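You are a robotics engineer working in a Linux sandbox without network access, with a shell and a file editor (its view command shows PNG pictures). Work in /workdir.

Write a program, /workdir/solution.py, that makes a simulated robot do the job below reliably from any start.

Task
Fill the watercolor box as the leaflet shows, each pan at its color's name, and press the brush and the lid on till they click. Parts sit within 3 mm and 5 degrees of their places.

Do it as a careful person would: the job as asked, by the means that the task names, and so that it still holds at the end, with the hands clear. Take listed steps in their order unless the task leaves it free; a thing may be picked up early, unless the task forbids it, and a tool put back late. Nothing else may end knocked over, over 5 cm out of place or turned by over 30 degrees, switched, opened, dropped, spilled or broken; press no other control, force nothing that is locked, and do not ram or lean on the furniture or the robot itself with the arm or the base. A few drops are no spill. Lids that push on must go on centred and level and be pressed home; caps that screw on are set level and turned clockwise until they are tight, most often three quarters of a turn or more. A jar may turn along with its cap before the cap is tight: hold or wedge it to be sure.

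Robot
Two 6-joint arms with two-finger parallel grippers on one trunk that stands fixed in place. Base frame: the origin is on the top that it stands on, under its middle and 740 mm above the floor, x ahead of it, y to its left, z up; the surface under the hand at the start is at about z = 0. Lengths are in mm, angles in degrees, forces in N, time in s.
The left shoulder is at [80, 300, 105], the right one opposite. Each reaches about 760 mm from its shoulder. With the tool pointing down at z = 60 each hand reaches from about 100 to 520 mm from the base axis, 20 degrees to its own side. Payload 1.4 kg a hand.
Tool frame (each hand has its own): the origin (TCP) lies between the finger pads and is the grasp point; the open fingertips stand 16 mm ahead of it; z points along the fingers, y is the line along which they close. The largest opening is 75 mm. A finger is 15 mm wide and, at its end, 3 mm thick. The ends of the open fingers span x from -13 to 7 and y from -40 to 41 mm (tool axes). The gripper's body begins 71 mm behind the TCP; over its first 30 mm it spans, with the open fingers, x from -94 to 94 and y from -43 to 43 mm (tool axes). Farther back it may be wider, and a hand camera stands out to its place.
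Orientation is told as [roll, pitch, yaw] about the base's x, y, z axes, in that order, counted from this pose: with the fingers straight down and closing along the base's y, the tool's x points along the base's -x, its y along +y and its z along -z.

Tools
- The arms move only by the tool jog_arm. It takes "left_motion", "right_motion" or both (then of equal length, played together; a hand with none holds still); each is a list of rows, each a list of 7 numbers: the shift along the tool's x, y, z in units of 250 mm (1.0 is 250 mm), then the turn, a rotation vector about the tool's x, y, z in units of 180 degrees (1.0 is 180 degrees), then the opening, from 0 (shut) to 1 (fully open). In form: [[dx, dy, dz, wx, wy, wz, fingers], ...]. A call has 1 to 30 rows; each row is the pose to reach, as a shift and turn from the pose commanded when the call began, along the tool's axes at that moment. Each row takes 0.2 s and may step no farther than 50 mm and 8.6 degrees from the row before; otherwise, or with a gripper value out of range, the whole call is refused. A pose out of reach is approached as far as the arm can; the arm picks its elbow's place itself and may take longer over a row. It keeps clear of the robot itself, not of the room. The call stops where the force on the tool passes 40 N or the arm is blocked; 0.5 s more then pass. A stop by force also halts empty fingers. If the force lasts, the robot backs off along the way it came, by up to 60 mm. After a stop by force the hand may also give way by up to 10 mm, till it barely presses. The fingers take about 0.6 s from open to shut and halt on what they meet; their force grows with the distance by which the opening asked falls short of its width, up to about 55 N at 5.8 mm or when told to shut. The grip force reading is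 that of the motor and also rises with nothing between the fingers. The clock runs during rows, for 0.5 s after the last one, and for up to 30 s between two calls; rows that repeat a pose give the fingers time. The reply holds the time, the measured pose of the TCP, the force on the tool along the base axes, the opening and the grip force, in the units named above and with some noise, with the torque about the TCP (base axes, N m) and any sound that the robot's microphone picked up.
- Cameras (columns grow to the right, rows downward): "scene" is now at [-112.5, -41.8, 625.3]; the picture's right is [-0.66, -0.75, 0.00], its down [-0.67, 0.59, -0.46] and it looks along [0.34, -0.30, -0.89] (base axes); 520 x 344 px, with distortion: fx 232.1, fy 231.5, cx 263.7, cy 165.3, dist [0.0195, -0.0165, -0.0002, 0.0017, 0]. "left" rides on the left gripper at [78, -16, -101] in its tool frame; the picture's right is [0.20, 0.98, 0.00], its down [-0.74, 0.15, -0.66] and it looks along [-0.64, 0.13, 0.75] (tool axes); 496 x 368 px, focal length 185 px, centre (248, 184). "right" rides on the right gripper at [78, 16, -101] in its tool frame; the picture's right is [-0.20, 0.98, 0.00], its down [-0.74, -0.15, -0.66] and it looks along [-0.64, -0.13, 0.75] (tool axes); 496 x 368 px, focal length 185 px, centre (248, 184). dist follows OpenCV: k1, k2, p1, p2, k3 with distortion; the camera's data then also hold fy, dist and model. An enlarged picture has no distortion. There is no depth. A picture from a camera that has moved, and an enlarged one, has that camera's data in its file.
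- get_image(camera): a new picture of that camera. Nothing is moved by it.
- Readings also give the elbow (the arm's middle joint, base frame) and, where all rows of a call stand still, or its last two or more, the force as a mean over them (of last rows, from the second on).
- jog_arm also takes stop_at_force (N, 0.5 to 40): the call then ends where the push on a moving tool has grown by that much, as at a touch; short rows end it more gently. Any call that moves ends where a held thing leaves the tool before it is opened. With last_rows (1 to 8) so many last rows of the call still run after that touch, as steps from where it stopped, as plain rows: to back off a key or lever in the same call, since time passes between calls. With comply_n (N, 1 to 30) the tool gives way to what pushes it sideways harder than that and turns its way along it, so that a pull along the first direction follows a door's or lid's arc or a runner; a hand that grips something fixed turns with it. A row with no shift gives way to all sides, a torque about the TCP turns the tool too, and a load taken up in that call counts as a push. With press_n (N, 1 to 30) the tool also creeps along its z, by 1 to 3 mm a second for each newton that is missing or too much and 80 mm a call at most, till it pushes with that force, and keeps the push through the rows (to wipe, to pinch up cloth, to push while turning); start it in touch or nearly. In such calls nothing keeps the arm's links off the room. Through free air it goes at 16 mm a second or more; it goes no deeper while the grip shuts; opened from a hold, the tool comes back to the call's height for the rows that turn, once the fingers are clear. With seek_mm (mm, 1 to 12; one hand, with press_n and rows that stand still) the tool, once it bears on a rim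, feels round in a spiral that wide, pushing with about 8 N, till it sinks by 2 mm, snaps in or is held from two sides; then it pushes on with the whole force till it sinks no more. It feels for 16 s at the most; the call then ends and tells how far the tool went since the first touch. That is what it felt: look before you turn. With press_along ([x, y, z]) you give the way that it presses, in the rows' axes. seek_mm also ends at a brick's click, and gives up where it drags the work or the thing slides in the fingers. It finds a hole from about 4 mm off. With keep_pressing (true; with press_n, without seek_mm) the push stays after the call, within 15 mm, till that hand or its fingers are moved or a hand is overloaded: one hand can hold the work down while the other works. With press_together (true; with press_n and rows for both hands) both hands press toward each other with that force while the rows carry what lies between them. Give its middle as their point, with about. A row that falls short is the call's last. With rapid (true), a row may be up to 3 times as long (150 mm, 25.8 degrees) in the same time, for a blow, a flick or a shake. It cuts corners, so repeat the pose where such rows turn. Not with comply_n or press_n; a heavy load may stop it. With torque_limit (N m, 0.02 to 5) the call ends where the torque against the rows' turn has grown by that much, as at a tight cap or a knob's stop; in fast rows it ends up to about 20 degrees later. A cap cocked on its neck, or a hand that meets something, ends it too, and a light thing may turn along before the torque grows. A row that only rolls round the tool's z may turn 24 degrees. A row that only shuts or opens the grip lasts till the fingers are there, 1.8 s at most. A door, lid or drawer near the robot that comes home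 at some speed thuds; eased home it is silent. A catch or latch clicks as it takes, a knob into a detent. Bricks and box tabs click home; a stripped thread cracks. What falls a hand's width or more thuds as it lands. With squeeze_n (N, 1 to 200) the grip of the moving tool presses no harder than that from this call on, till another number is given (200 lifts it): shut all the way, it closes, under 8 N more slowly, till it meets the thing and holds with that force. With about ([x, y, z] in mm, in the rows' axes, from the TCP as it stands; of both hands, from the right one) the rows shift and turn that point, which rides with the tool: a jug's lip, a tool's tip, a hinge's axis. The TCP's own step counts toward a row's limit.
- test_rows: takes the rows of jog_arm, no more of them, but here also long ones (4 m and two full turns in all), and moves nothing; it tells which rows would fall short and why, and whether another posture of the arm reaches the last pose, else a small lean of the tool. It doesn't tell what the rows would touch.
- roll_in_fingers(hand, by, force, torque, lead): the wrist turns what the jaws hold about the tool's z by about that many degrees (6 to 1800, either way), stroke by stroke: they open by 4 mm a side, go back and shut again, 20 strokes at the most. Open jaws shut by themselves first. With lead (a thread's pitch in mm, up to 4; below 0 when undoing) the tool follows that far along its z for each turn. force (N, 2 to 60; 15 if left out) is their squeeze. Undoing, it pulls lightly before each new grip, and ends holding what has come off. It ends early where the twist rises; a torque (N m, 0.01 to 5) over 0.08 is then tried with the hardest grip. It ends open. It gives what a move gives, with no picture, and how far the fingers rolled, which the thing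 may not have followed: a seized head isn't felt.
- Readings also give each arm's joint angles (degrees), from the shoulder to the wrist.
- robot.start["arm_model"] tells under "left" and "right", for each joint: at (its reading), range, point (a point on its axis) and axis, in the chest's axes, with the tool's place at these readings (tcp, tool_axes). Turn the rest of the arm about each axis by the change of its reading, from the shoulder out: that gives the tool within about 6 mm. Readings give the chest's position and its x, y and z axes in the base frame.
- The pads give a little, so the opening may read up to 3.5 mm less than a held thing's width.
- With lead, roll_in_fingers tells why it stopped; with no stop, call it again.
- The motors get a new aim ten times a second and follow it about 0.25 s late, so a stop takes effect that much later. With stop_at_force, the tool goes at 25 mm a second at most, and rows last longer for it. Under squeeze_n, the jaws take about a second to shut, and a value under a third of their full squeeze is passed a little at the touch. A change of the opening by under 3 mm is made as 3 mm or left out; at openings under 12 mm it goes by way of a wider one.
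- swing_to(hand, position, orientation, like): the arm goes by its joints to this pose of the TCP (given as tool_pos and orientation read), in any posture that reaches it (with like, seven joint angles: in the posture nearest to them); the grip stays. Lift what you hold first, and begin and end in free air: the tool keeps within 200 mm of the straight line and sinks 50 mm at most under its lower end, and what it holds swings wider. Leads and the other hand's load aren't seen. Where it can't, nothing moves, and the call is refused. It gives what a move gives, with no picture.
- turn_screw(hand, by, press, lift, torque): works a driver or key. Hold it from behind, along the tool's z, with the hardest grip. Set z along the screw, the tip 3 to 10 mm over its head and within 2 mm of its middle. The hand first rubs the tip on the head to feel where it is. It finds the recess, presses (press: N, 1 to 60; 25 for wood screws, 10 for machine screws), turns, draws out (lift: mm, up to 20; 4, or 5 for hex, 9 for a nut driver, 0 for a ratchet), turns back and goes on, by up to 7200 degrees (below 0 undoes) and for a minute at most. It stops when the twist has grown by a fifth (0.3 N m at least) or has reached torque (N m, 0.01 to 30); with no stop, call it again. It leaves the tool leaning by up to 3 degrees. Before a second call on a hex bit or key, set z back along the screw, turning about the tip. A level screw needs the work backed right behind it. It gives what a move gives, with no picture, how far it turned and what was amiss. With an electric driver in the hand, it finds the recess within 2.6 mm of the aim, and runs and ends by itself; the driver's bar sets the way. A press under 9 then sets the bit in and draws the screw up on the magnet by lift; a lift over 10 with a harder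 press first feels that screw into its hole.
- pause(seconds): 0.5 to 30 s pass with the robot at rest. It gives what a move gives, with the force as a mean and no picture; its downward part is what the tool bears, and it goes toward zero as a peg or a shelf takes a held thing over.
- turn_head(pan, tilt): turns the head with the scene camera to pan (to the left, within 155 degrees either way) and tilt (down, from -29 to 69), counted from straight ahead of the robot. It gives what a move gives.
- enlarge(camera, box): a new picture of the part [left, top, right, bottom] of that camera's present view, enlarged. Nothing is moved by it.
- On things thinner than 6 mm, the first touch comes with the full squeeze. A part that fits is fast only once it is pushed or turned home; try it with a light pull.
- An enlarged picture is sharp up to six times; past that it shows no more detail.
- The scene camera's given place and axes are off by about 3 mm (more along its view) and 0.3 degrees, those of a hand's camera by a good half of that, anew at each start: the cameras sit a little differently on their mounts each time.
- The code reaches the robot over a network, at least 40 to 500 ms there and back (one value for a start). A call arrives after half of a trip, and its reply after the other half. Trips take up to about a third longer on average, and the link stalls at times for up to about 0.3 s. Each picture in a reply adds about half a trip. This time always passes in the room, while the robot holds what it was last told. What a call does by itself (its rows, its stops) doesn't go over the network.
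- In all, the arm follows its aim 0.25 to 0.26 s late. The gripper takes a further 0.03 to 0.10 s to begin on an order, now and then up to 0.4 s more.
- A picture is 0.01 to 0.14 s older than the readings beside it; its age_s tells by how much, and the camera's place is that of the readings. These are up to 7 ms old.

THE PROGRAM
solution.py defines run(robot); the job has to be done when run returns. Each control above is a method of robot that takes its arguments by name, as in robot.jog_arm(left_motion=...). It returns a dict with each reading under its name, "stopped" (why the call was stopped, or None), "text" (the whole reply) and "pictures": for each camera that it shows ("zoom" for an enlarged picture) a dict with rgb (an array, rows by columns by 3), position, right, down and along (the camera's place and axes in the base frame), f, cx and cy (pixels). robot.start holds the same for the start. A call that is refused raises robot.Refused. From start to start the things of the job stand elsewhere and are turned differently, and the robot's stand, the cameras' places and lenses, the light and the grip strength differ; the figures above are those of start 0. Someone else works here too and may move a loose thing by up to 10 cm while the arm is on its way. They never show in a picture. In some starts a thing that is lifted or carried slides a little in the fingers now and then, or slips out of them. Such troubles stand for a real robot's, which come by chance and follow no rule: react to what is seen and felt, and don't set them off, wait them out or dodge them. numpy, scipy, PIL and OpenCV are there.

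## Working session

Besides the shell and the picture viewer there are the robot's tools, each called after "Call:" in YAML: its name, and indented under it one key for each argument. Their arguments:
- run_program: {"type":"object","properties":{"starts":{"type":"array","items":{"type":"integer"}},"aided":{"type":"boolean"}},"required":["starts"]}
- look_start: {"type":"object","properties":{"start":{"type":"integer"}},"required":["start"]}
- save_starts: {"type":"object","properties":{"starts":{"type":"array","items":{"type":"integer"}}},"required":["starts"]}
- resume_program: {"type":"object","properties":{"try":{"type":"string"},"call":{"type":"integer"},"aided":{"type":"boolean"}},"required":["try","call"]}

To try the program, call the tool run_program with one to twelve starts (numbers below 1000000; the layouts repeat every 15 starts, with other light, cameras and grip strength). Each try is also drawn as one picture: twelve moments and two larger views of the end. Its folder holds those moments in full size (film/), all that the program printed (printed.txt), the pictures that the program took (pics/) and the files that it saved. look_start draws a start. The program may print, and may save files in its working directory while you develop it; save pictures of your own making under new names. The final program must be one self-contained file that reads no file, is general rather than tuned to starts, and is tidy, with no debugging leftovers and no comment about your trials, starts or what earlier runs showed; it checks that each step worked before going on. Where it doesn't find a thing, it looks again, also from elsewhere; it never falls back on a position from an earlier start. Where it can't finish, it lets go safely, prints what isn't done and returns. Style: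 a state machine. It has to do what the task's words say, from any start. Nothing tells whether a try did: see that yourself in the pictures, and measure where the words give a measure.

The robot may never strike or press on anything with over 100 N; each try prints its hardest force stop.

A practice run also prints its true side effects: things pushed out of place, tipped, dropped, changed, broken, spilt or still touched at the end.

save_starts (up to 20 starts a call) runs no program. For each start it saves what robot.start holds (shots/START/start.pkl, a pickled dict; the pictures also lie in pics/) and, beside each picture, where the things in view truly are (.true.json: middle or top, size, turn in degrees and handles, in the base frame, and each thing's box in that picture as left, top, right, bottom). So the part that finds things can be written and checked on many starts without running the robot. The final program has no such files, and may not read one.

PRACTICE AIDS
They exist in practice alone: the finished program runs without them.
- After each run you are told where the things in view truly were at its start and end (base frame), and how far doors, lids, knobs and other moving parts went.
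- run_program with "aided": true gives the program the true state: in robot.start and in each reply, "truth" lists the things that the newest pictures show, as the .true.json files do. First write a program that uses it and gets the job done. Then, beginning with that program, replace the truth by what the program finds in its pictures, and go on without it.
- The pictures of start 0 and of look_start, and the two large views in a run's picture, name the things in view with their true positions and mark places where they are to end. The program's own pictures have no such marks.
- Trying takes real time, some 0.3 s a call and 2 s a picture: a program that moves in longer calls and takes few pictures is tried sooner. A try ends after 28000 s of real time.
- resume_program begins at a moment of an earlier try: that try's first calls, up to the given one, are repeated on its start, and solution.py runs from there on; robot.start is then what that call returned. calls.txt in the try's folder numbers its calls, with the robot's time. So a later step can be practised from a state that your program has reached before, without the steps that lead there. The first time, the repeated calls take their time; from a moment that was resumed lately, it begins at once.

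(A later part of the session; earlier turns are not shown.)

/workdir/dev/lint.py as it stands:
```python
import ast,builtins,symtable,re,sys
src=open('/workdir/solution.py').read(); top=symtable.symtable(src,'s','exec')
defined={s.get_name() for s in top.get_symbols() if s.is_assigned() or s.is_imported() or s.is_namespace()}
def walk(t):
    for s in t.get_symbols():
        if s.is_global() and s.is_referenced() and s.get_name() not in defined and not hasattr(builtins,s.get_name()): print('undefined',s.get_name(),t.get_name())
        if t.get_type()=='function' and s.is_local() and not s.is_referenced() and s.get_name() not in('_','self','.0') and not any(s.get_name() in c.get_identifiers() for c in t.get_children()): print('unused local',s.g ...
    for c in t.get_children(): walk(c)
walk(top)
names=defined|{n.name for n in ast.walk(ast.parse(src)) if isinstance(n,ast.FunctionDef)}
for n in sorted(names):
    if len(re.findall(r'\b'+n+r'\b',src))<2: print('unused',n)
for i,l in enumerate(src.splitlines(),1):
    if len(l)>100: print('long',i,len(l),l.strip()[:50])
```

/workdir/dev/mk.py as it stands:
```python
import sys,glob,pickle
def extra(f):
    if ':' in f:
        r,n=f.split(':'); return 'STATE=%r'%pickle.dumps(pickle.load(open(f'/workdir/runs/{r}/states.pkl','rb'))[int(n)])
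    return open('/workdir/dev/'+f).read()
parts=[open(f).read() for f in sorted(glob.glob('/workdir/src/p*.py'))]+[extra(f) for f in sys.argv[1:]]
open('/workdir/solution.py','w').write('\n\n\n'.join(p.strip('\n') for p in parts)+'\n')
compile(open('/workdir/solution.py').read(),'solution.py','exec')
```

```bash
cd /workdir; cat src/p8_plans.py; cat src/p5_arm.py
```

```text
# ---------------------------------------------------------------------------------------------
# Plans
# ---------------------------------------------------------------------------------------------

BETWEEN_ARMS = shift(230)  # a place that both hands reach with ease


@dataclass
class Plan:
    """How a thing is taken, and where to: to its seat, or to a spot on the table."""
    cost: float
    arm: Arm
    grip: Grip
    twin: np.ndarray  # the turn of the thing that the grip refers to
    goal_twin: np.ndarray  # the same at the goal
    spot: np.ndarray = None
    hold: Fit = None  # how the thing was first seen to lie in the fingers


def best_plan(arm, kind, taking, leaving, spot=None):
    """The plan with the least cost, from the costs of all grips at both ends."""
    options, turns = grips(kind), holds(kind)
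    costs = taking.min(1) + leaving.min(1) + [grip.cost for grip in options]
    i = costs.argmin()
    return Plan(costs[i], arm, options[i], turns[taking[i].argmin()], turns[leaving[i].argmin()],
                spot)


def cheapest(plans):
    return min((plan for plan in plans if plan.cost < np.inf),
               key=lambda plan: plan.cost, default=None)


def resting_places(bench, part, arms):
    """Poses on the bare table for a part, first those that these arms reach with most ease."""
    spots = bench.bare_spots(np.hypot(*BLOCKS[part.kind][0][1][:2]) + 18)
    effort = sum(abs(np.hypot(*(spots - arm_base(arm.hand)[:3, 3])[:, :2].T) - 300) for arm in arms)
    chosen = []
    for spot in spots[np.argsort(effort)]:
        if len(chosen) < 6 and all(np.linalg.norm(spot - other) > 50 for other in chosen):
            chosen.append(spot)
    return [flat(*spot[:2], yaw, BRUSH_RADIUS * (part.kind == "brush")) for spot in chosen
            for yaw in ((0,) if part.kind in ROUND else (0, 60, 120))]


def plan_to_seat(bench, part, working):
    """A plan that seats the part; else one that sets it down where another grip can; or None."""
    kind, rooms = part.kind, {arm: bench.room(arm, part, other=PARKED) for arm in bench.arms}
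    taking = {arm: grip_costs(room, kind, part.pose, 12, 1, part.barred, holds)
              + 3 * (arm is not working) for arm, room in rooms.items()}
    # At the seat, the camera has to see the tray's labels; far out, an arm makes no small moves.
    seat = bench.tray.pose @ part.seat
    behind = (inverse(tools_for(kind, part.seat, twins)) @ (*LABELS_MIDDLE, 1))[..., 0]
    seating = {arm: grip_costs(room, kind, seat, 4, 0.3) + np.maximum(behind - 40, 0) / 20
               + (max(apart(seat, arm_base(arm.hand)) - 400, 0) / 45) ** 2
               for arm, room in rooms.items()}
    plans = [best_plan(arm, kind, taking[arm], seating[arm]) for arm in bench.arms]
    pairs = [(taking[a].min() + seating[b].min() + 3 * (a is not b), a, b)
             for a, b in itertools.product(bench.arms, repeat=2)]
    least, first, second = min(pairs, key=lambda pair: pair[0])
    if min(plan.cost for plan in plans) > 14 and least < np.inf and part.moves < 4:
        for spot in resting_places(bench, part, (first, second)):
            there = {arm: grip_costs(rooms[arm], kind, spot, 12, 3) for arm in {first, second}}
            plans.append(best_plan(first, kind, taking[first], there[first], spot))
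            onward = best_plan(second, kind, there[second], seating[second]).cost
            plans[-1].cost += 4 + onward * (1 if onward < 12 else np.inf)
    return cheapest(plans)


def stretch_to(pose):
    """How far a pose lies from the nearer arm's base."""
    return min(apart(pose, arm_base(hand)) for hand in SIDE)


def plan_to_draw_in(bench, working):
    """A plan that slides the tray to where the hands get at it with more ease; or None."""
    def effort(pose):
        return max(stretch_to(pose), 340) + apart(pose, BETWEEN_ARMS) / 2

    tray, plans = bench.tray, []
    spots = [spot for spot in bench.slides(tray) if effort(spot) < effort(tray.pose) - 55]
    spots = sorted(spots, key=effort)[:40:4]
    for arm in bench.arms:
        room = bench.room(arm, tray, other=PARKED)
        taking = grip_costs(room, "tray", tray.pose, 12, 1, tray.barred) + (arm is not working)
        room = bench.room(arm, tray, *bench.seated(), other=PARKED)
        for spot in spots:
            sliding = np.max([grip_costs(room, "tray", pose, 12, 1)
                              for pose in between(tray.pose, spot, 100)], 0)
            plans.append(best_plan(arm, "tray", taking, sliding, spot))
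            plans[-1].cost += effort(spot) / 15
    return cheapest(plans)


@dataclass
class Stroke:
    """How the shut fingertips move a thing along a way."""
    cost: float
    arm: Arm
    tool: np.ndarray
    way: np.ndarray

    @property
    def hover(self):
        return shift(z=12) @ self.tool @ shift(z=-20)

    def rows(self):
        """The read poses for coming down on a top, bearing on it, moving and easing off."""
        length = np.linalg.norm(self.way)
        count = int(length / 6) + 1
        pushes = np.r_[0, 0, 0, np.linspace(0, 1, 7), np.ones(count + 1), 0.75, 0.5, 0.25, 0, 0, 0]
        heights = np.r_[12, 6, np.zeros(count + 13) - 2, 6, 14]
        shares = np.clip((np.arange(len(pushes)) - 9) / count, 0, 1)
        poses = [shift(*self.way * share + (0, 0, height)) @ self.tool
                 for share, height in zip(shares, heights)]
        pulls = np.outer(shares > 0, 2 * self.way / length)
        return self.arm.bearing(poses, pushes[:, None] * (pulls + (0, 0, -8)))


def pointing(arm, points, leans, rolls):
    """For each point and each lean and roll, the tool's pose with its lowest corner there."""
    base, (x, y, z) = arm_base(arm.hand), points.T[..., None]
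    tools = (flat(x, y, np.degrees(np.arctan2(y - base[1, 3], x - base[0, 3])), z)
             @ turn(Y, -leans) @ turn(Z, rolls) @ DOWN)
    back = np.sign(tools[..., 2, :3].round(2)) * (5, 3, FINGER_REACH)
    tools[..., :3, 3] += (tools[..., :3, :3] @ back[..., None])[..., 0]
    return tools


def best_stroke(bench, arm, points, costs, way):
    """The easiest stroke from one of these points on the lid, each of which has its cost."""
    # The fingertips get a hold only while they lean by less than 45 degrees.
    leans, rolls = grid((0, 15, 25, 33, 38, 41, 43), (90, -90, 112, -112)).T
    lid, balls = bench.parts[-1], hand_balls(arm.hand, 0)
    tools = pointing(arm, points, leans, rolls)
    coming = bench.room(arm, other=PARKED).cost_of(
        np.array([Stroke(0, arm, tools, way).hover, shift(z=12) @ tools]), balls, 0)
    moving = bench.room(arm, lid, other=PARKED).cost_of(
        np.array([shift(*way * share) @ tools for share in (0, 0.5, 1)]), balls, 4)
    unseen = (inverse(tools) @ (*lid.middle, 1))[..., 0] > 30  # the handle, by the hand's camera
    costs = (costs[:, None] + coming / 2 + moving + 3 * unseen + (leans / 25) ** 2
             + np.maximum(leans - 38, 0) ** 2 / 3 + nearness(arm, tools, lid.barred, 5))
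    return Stroke(costs.min(), arm, tools.reshape(-1, 4, 4)[costs.argmin()], way)


def plan_to_pull(bench, lid):
    """A stroke on the lid's top toward a place where a hand can grip its handle; or None."""
    rooms = [bench.room(arm, lid, other=PARKED) for arm in bench.arms]
    ease, slides = np.array([[grip.cost] for grip in grips("lid")]), bench.slides(lid)
    goals = (pose for pose in slides
             if any((grip_costs(room, "lid", pose, 12, 5) + ease).min() < 3.5 for room in rooms))
    nearest = sorted(slides, key=stretch_to)
    spots = grid(*[np.outer((1, -1), sizes).ravel()
                   for sizes in ((20, 45, 70, 90, 105, 114), (12, 35, 46, 53, 59))], (LID_TOP,))
    spots = spots[(abs(spots[:, :2]) > (60, 30)).any(1)]
    points, insets = carry(lid.pose, spots), (BLOCKS["lid"][0][1] - abs(spots))[:, :2]
    for goal in itertools.chain(itertools.islice(goals, 0, 40, 8), nearest[:3]):
        whole = (goal - lid.pose)[:3, 3]
        length = np.linalg.norm(whole)
        levers = abs(np.cross(points - lid.pose[:3, 3], whole)[:, 2]) / max(length, 1)
        costs = levers / 40 + ((np.maximum(30 - insets, 0) / 8) ** 2).sum(1)
        for most in (130, 60) if length > 20 else ():
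            way = whole * min(1.1, most / length)
            stroke = cheapest(best_stroke(bench, arm, points, costs, way) for arm in bench.arms)
            if stroke is not None:
                return stroke
    return None


def plan_to_shove(bench):
    """A stroke that pushes the leaflet back by about 30 mm, from low on its sheet; or None."""
    leaflet, strokes = levelled(bench.leaflet.pose), []
    spots, way = grid(np.arange(-160, 161, 20), (-15,), (36,)), 66 * leaflet[:3, 1]
    leans, rolls = grid((0, 15, 30, 45, 55), np.arange(-105, 106, 35)).T
    for arm in bench.arms:
        tools, balls = pointing(arm, carry(leaflet, spots), leans, rolls), hand_balls(arm.hand, 0)
        coming = np.array([Stroke(0, arm, tools, way).hover, tools, shift(*way / 5) @ tools])
        costs = (bench.room(arm, other=PARKED).cost_of(coming, balls, 1) + abs(spots[:, :1]) / 40
                 + bench.room(arm, bench.leaflet, other=PARKED).cost_of(
                     np.array([shift(*way) @ tools]), balls, 4) + (leans / 40) ** 2)
        strokes.append(Stroke(costs.min(), arm, tools.reshape(-1, 4, 4)[costs.argmin()], way))
    return cheapest(strokes)
# ---------------------------------------------------------------------------------------------
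# The arms
# ---------------------------------------------------------------------------------------------

class Trouble(Exception):
    """A step did not work."""


class Listener:
    """Passes calls on to the robot, and counts the catches that are heard to take and to let go."""

    def __init__(self, robot):
        self.robot, self.start, self.Refused = robot, robot.start, robot.Refused
        self.catches = 0

    def __getattr__(self, name):
        def call(**arguments):
            reply = getattr(self.robot, name)(**arguments)
            heard = " ".join(re.findall(r"^heard.*", reply["text"], re.MULTILINE))
            for sound in re.findall(r"snap|click|pop", heard):
                self.catches = max(self.catches + (-1 if sound == "pop" else 1), 0)
            return reply
        return call


# The doubt in an arm's errors: its base's shift and tilt, its joints' offsets, and how far they
# give for each N m of weight.
ERROR_SPREADS = np.array([8, 8, 6, 1, 1.3] + [1.5, 1.5, 1.5, 2.5, 2, 3] + [0.1, 0.2, 0.6, 1.2])
STIFFNESS = np.array([280.0, 280.0, 155.0, 14.0, 14.0, 11.0])  # of the joints, in N m a radian
ROW_UNITS = np.array([250.0] * 3 + [180.0] * 3)
LINK_MASSES = ((1.2, (0, 0, 132)), (1.0, (-55, 0, 125)), (0.45, (0, 0, 55)), (0.4, (0, 0, 10)),
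               (0.6, (8, 0, 80)))


def weight_torques(hand, joints):
    """The torques that the arm's own weight puts on the second to the fifth joint."""
    frames = joint_frames(hand, joints)
    torques, mass, moment = [], 0.0, 0.0
    for i in range(5, 0, -1):
        link_mass, middle = LINK_MASSES[i - 1]
        mass += link_mass
        moment = moment + link_mass * (frames[i] @ (*middle, 1))
        lever, axis = moment - mass * frames[i][..., 3], frames[i][..., JOINT_AXES[i]]
        torques.append((lever[..., 0] * axis[..., 1] - lever[..., 1] * axis[..., 0]) * 0.00981)
    return np.stack(torques[:0:-1], -1)


class Arm:
    """An arm with a model of how far its readings are off. Poses are true, postures are read."""

    def __init__(self, robot, hand):
        self.robot, self.hand = robot, hand
        self.forget()
        self.load = None  # the part that the fingers hold
        self.held = None  # its pose in the tool's frame
        self.opening = OPENING  # as last asked for
        self.note(robot.start)
        self.told_mount = inverse(self.read_pose) @ View.of(robot.start["pictures"][hand]).camera
        self.mount = self.told_mount

    def forget(self):
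        self.errors, self.knowledge = np.zeros(len(ERROR_SPREADS)), np.diag(ERROR_SPREADS ** -2)
        self.looks = 0  # how many it has learned from
        self.taught = False  # it has been to the tray to learn

    def find_fingertips(self):
        """Correct the camera's mount by where the fingertips show, unless that is done."""
        if self.mount is self.told_mount:
            view = self.look(carry(self.pose, [(0, 0, 8)]), 2.5)
            view.camera = self.mount
            fit = fit_outline(view, finger_outline(self.width), np.eye(4), [2] * 3 + [0.01] * 3, 4)
            if fit.share > 0.75:
                self.mount = inverse(fit.pose) @ self.mount

    def note(self, reply):
        turned = Rotation.from_euler("xyz", reply[self.hand + "_orientation"], degrees=True)
        self.read_pose = nudge([*reply[self.hand + "_tool_pos"], *turned.as_rotvec(True)]) @ DOWN
        self.joints = joints_for(self.hand, self.read_pose)
        self.width = float(reply[self.hand + "_width"])

    def slips(self, joints, errors):
        """The true place of the base, and by how much the joints differ from their readings."""
        base = arm_base(self.hand)
        offsets = errors[5:11] + np.zeros(np.shape(joints))
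        offsets[..., 1:5] += errors[11:] * weight_torques(self.hand, joints)
        return base @ nudge([*errors[:5], 0]) @ inverse(base), offsets

    def frames(self, joints, errors=None):
        base, offsets = self.slips(joints, self.errors if errors is None else errors)
        return [base @ frame for frame in joint_frames(self.hand, joints + offsets)]

    @property
    def pose(self):
        return self.frames(self.joints)[-1]

    @property
    def load_pose(self):
        return self.pose @ self.held

    def balls(self, joints=None):
        frames = self.frames(self.joints if joints is None else joints)
        return body_balls(frames, hand_balls(self.hand, round(self.width)))

    def posture_for(self, pose):
        base, _ = self.slips(self.joints, self.errors)
        true = joints_for(self.hand, inverse(base) @ pose)
        return true - self.slips(true - self.errors[5:11], self.errors)[1]

    def learn(self, seen, expected, spread):
        """Improve the model from a thing that seems to be at seen and is known to be at expected.

        Returns where the thing seems to be by the new model.
        """
        held = inverse(self.pose) @ seen
        root = np.linalg.cholesky(self.knowledge).T

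        def misfit(errors):
            off = motion_of(inverse(expected) @ self.frames(self.joints, errors)[-1] @ held)
            return np.r_[off / spread, root @ (errors - self.errors)]

        found = least_squares(misfit, self.errors, method="lm")
        self.errors, self.knowledge = found.x, found.jac.T @ found.jac
        self.looks += 1
        return self.pose @ held

    def look(self, points=None, zoom=1.0):
        """A picture of the hand camera; with a zoom, of the part around these points."""
        if zoom == 1:
            picture = self.robot.get_image(camera=self.hand)["pictures"][self.hand]
        else:
            whole = View.of(self.robot.start["pictures"][self.hand])
            whole.camera, half = self.pose @ self.mount, whole.size / zoom / 2
            middle = np.clip(whole.show(points).mean(0), half, whole.size - half)
            box = [int(round(edge)) for edge in (*(middle - half), *(middle + half))]
            picture = self.robot.enlarge(camera=self.hand, box=box)["pictures"]["zoom"]
        view = View.of(picture)
        self.read_pose = view.camera @ inverse(self.told_mount)
        self.joints = joints_for(self.hand, self.read_pose)
        view.camera = self.pose @ self.mount
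        return view

    def play(self, poses, opening=None, **options):
        """Send one row for each of these read poses. Returns the last reply."""
        self.opening = self.opening if opening is None else float(np.clip(opening, 0, OPENING))
        start = self.read_pose
        for first in range(0, len(poses), 20):
            rows = [[*(motion_of(inverse(start) @ pose) / ROW_UNITS).tolist(),
                     self.opening / OPENING] for pose in poses[first:first + 20]]
            reply = self.robot.jog_arm(**{self.hand + "_motion": rows}, **options)
            self.note(reply)
            if reply["stopped"]:
                break
            start = poses[first + len(rows) - 1]
        return reply

    def follow(self, postures, opening=None):
        reply = self.play(tool_pose(self.hand, postures), opening)
        if reply["stopped"]:
            raise Trouble(f"the {self.hand} arm was stopped: {reply['stopped']}")

    def postures_for(self, poses):
        postures = self.posture_for(np.array(poses))
        if joint_room(postures).min() < -1:
            raise Trouble(f"the {self.hand} arm does not reach there")
        return postures

    def trace(self, poses, opening=None):
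        """Go through these poses, one for each row."""
        return self.play(tool_pose(self.hand, self.postures_for(poses)), opening)

    def slide(self, *poses, step=12.0, opening=None):
        """Go through poses nearby, on straight lines."""
        rows = []
        for start, end in zip((self.pose, *poses), poses):
            rows += between(start, end, step)
        return self.trace(rows, opening)

    def arrive(self, pose, tolerance):
        """Go to a pose nearby, and make up for stopping short; gives how far off the hand is."""
        for _ in range(3):
            self.slide(pose, step=7)
            off = np.linalg.norm((self.pose - pose)[:3, 3])
            if off < tolerance:
                break
        return off

    def bearing(self, poses, forces):
        """The poses to ask for, so that the fingertips push with these forces at those given.

        The joints are soft: each has to be sent as much farther as it gives under the force.
        """
        postures = self.postures_for(poses)
        frames = joint_frames(self.hand, postures)
        tips = carry(frames[-1], [(0, 0, FINGER_REACH - 3)])[:, 0]
        torques = [(frame[:, :3, axis] * np.cross(tips - frame[:, :3, 3], forces)).sum(1) / 1000
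                   for frame, axis in zip(frames, JOINT_AXES)]
        return tool_pose(self.hand, postures + np.degrees(np.transpose(torques) / STIFFNESS))

    def rest(self):
        """Give the arm time to stop swaying, which its readings don't show."""
        self.note(self.robot.pause(seconds=1.5))

    def set_fingers(self, opening, **options):
        return self.play([self.read_pose], opening, **options)


def between(start, end, step):
    """Poses on the straight way from start to end, without the first."""
    motion = motion_of(inverse(start) @ end)
    count = int(max(np.linalg.norm(motion[:3]) / step, np.linalg.norm(motion[3:]) / 4)) + 1
    return [start @ nudge(motion * (i + 1) / count) for i in range(count)]


def spaced(hand, postures):
    """Postures on the way through the given ones, near enough to each other to be rows."""
    steps = []
    for start, end in zip(postures, postures[1:]):
        fine = tool_pose(hand, np.linspace(start, end, 21))
        moves = [motion_of(inverse(a) @ b) for a, b in zip(fine, fine[1:])]
        fastest = np.linalg.norm(np.reshape(moves, (20, 2, 3)), axis=-1).max(0) * 20
        count = int(max(fastest[0] / 35, fastest[1] / 7.5, abs(end - start).max() / 7.5)) + 1
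        steps.append(np.linspace(start, end, count + 1)[1:])
    return np.vstack(steps)
```

```bash
cd /workdir/dev; python3 mk.py log.py; python3 lint.py | grep -v "unused local"; cat t10.py; nproc
```

```text
undefined STATE run
undefined SETUP run
unused sys
long 2419 183 KEY={'vial':'amber vial','cup':'steel water cup','
long 2420 115 LOG=open('log.txt','w',buffering=1); DATA=[]; ST={
long 2428 125 for c in ('left','right','scene'): r=robot.get_ima
long 2432 103 ST['t']=r.get('t',ST['t']); ST.update({h:r[h+'_ft_
long 2444 117 if t: return flat(t['centre'][0],t['centre'][1],t[
long 2446 111 t=true(name); return f"true {t['centre']} yaw {t['
long 2448 127 return motion_of(inverse(tp('tray')@p.seat)@tp(p.n
long 2457 167 STATES='survey choose find prepare reach grasp car
long 2462 138 f=max(FITS,key=lambda f:f.share) if FITS else None
long 2465 109 wrapm(Job,n,before=lambda s,n=n:log(n.upper(),s.pa
long 2466 200 def after_look(s,v,b,*a,**k): ST['view']=v; DATA.a
long 2468 129 wrapm(Arm,'find_fingertips',lambda s,r,b:FITS and 
long 2469 130 wrapm(Bench,'overview',lambda s,r,b:DATA.append((S
long 2470 151 wrapm(Bench,'find_leaflet',lambda s,r,b:log('  lea
long 2471 218 wrapm(Bench,'search',lambda s,r,b,*a:log('  search
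long 2472 152 wrapm(Bench,'see_tray',lambda s,r,b,*a,**k:log('  
long 2473 130 wrapm(Bench,'see',lambda s,r,b,arm,t,*a:log('  see
long 2474 122 wrapm(Bench,'see_load',lambda s,r,b,arm,p:log('  l
long 2475 118 wrapm(Bench,'see_seated',lambda s,r,b,arm,p:r and 
long 2481 191 if p: log('  plan',p.arm.hand,'cost %.1f'%p.cost,'
long 2488 206 if t: log('  stroke',f.__name__,t.way,f'{t.arm.han
long 2504 156 pickle.dump(DATA,open('data.pkl','wb')); pickle.du
long 2505 159 wrapm(Bench,'take',lambda s,r,b,arm:b or log('  ta
long 2510 187 SAVED[ST['n']]=copy.deepcopy(dict(arms=[{k:v for k
long 2511 154 bench={k:v for k,v in vars(b).items() if k in('lea
long 2519 158 wrapm(Bench,'fit_astray',lambda s,r,b,arm,p,g:len(
from t5 import *
def synth(seed):
    rng=np.random.default_rng(seed); s=seed%15; B=bench_of(s); end=s in(1,2,4,6,7,10)
    if s==5: B.put(part(B,'purple'),flat(109,385,10))
    move=flat(rng.uniform(-25,25),rng.uniform(-120,120) if end else rng.uniform(-330,30) if s==5 else rng.uniform(-30,350),rng.uniform(-5,5))
    B.footholds=B.footholds[:3]; B.leaflet.pose=move@B.leaflet.pose
    things=[B.tray,B.parts[-1],B.parts[-2],*B.parts[:-2]]; old={t:move@t.pose for t in things}
    for t in things: t.pose=None
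    B.rest.pose=None
    for t in things:
        for k in range(500):
            r=15+k/4; yaw=rng.uniform(0,360) if t.kind not in('tray','brush') else rng.choice([0,180])+rng.normal()*(30 if end else 8)
            pose=shift(*rng.normal(size=2)*r)@old[t]@turn(Z,yaw)
            half=BLOCKS[t.kind][0][1]; pts=carry(levelled(pose),np.pad(patch(2*half[:2]+8,(0,0),8),((0,0),(0,1))))+(0,0,2)
            if pts[:,0].min()>20 and np.hypot(*pose[:2,3])<np.hypot(*old[t][:2,3])+25 and gaps(pts,0,B.blocks()+ROBOT_FEET).min()>14: break
        B.put(t,pose)
    B.bare_spots=lambda r:B.table_spots()[gaps(B.table_spots()+(0,0,2),r,B.blocks()+ROBOT_FEET)>0]
    for a in B.arms:
        a.taught=True; a.looks=5
        def follow(way,opening=None,a=a): a.joints=way[-1]; a.width=opening or a.width
        a.follow=follow
    return B
class Dry(Job):
    def __init__(s,B):
        s.bench=B; B.robot=type('R',(),dict(Refused=KeyError,catches=9)); s.part=s.plan=s.arm=s.frame=None; s.strokes=0; s.shoved=False; s.postponed=set(); s.out=[]
    def survey(s): return s.choose
    def reach(s):
        B,arm,p,pl=s.bench,s.arm,s.part,s.plan; tool=p.pose@pl.twin@pl.grip.tool; look=approach(tool,p.kind)[0]
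        tag=f'{p.name[:3]}:{arm.hand[0]}{pl.cost:.0f}'+'T'*bool(pl.twin[2,3])+'S'*(pl.spot is not None)
        if not B.go(arm,[arm.posture_for(look)],pl.grip.width+14): p.barred.append((arm.hand,tool)); s.out.append(tag+'!go'); raise Trouble('no way')
        if p.kind!='tray':
            arm.load,arm.held,arm.width=p,inverse(pl.grip.tool),pl.grip.width-1; s.frame=B.tray.pose
            ok=B.go(arm,[arm.posture_for(approach(s.tool_at(np.eye(4)),p.kind)[0])]); arm.load=None
            if not ok: s.out.append(tag+'!carry'); raise Trouble('no carry')
        else: arm.joints=arm.posture_for(approach(pl.spot@pl.goal_twin@pl.grip.tool,'tray')[0])
        s.out.append(tag); s.postponed.clear()
        if pl.spot is None: p.done=True; p.pose=B.tray.pose@p.seat
        else: p.moves+=1; B.put(p,pl.spot)
        return s.choose
    def drag(s):
        t=plan_to_pull(s.bench,s.part); s.strokes+=1; s.out.append(f'drag{t.cost:.0f}'); s.part.barred.append((t.arm.hand,t.tool))
        s.bench.put(s.part,shift(*t.way*.9)@s.part.pose); return s.choose
    def shove(s):
        s.shoved=True; t=plan_to_shove(s.bench); s.out.append('shove'+'X'*(t is None))
        if t: s.bench.leaflet.pose=shift(*t.way/2)@levelled(s.bench.leaflet.pose); s.postponed.clear()
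        return s.choose
    def back_off(s): pass
    def finish(s): s.left=[(p.name,p.pose[:2,3].round().tolist()) for p in s.bench.parts if not p.done]
if __name__=='__main__':
  for seed in range(int(sys.argv[1]),int(sys.argv[2])):
    t0=time.time(); B=synth(seed); T=B.tray.pose; Ld=B.parts[-1].pose; J=Dry(B); J.run()
    print(seed,'L%d'%(seed%15),'OK' if not J.left else f'FAIL {J.left}',T[:2,3].round(),round(yaw_of(T)),Ld[:2,3].round(),*J.out,f'{time.time()-t0:.0f}s',flush=True)
2
```

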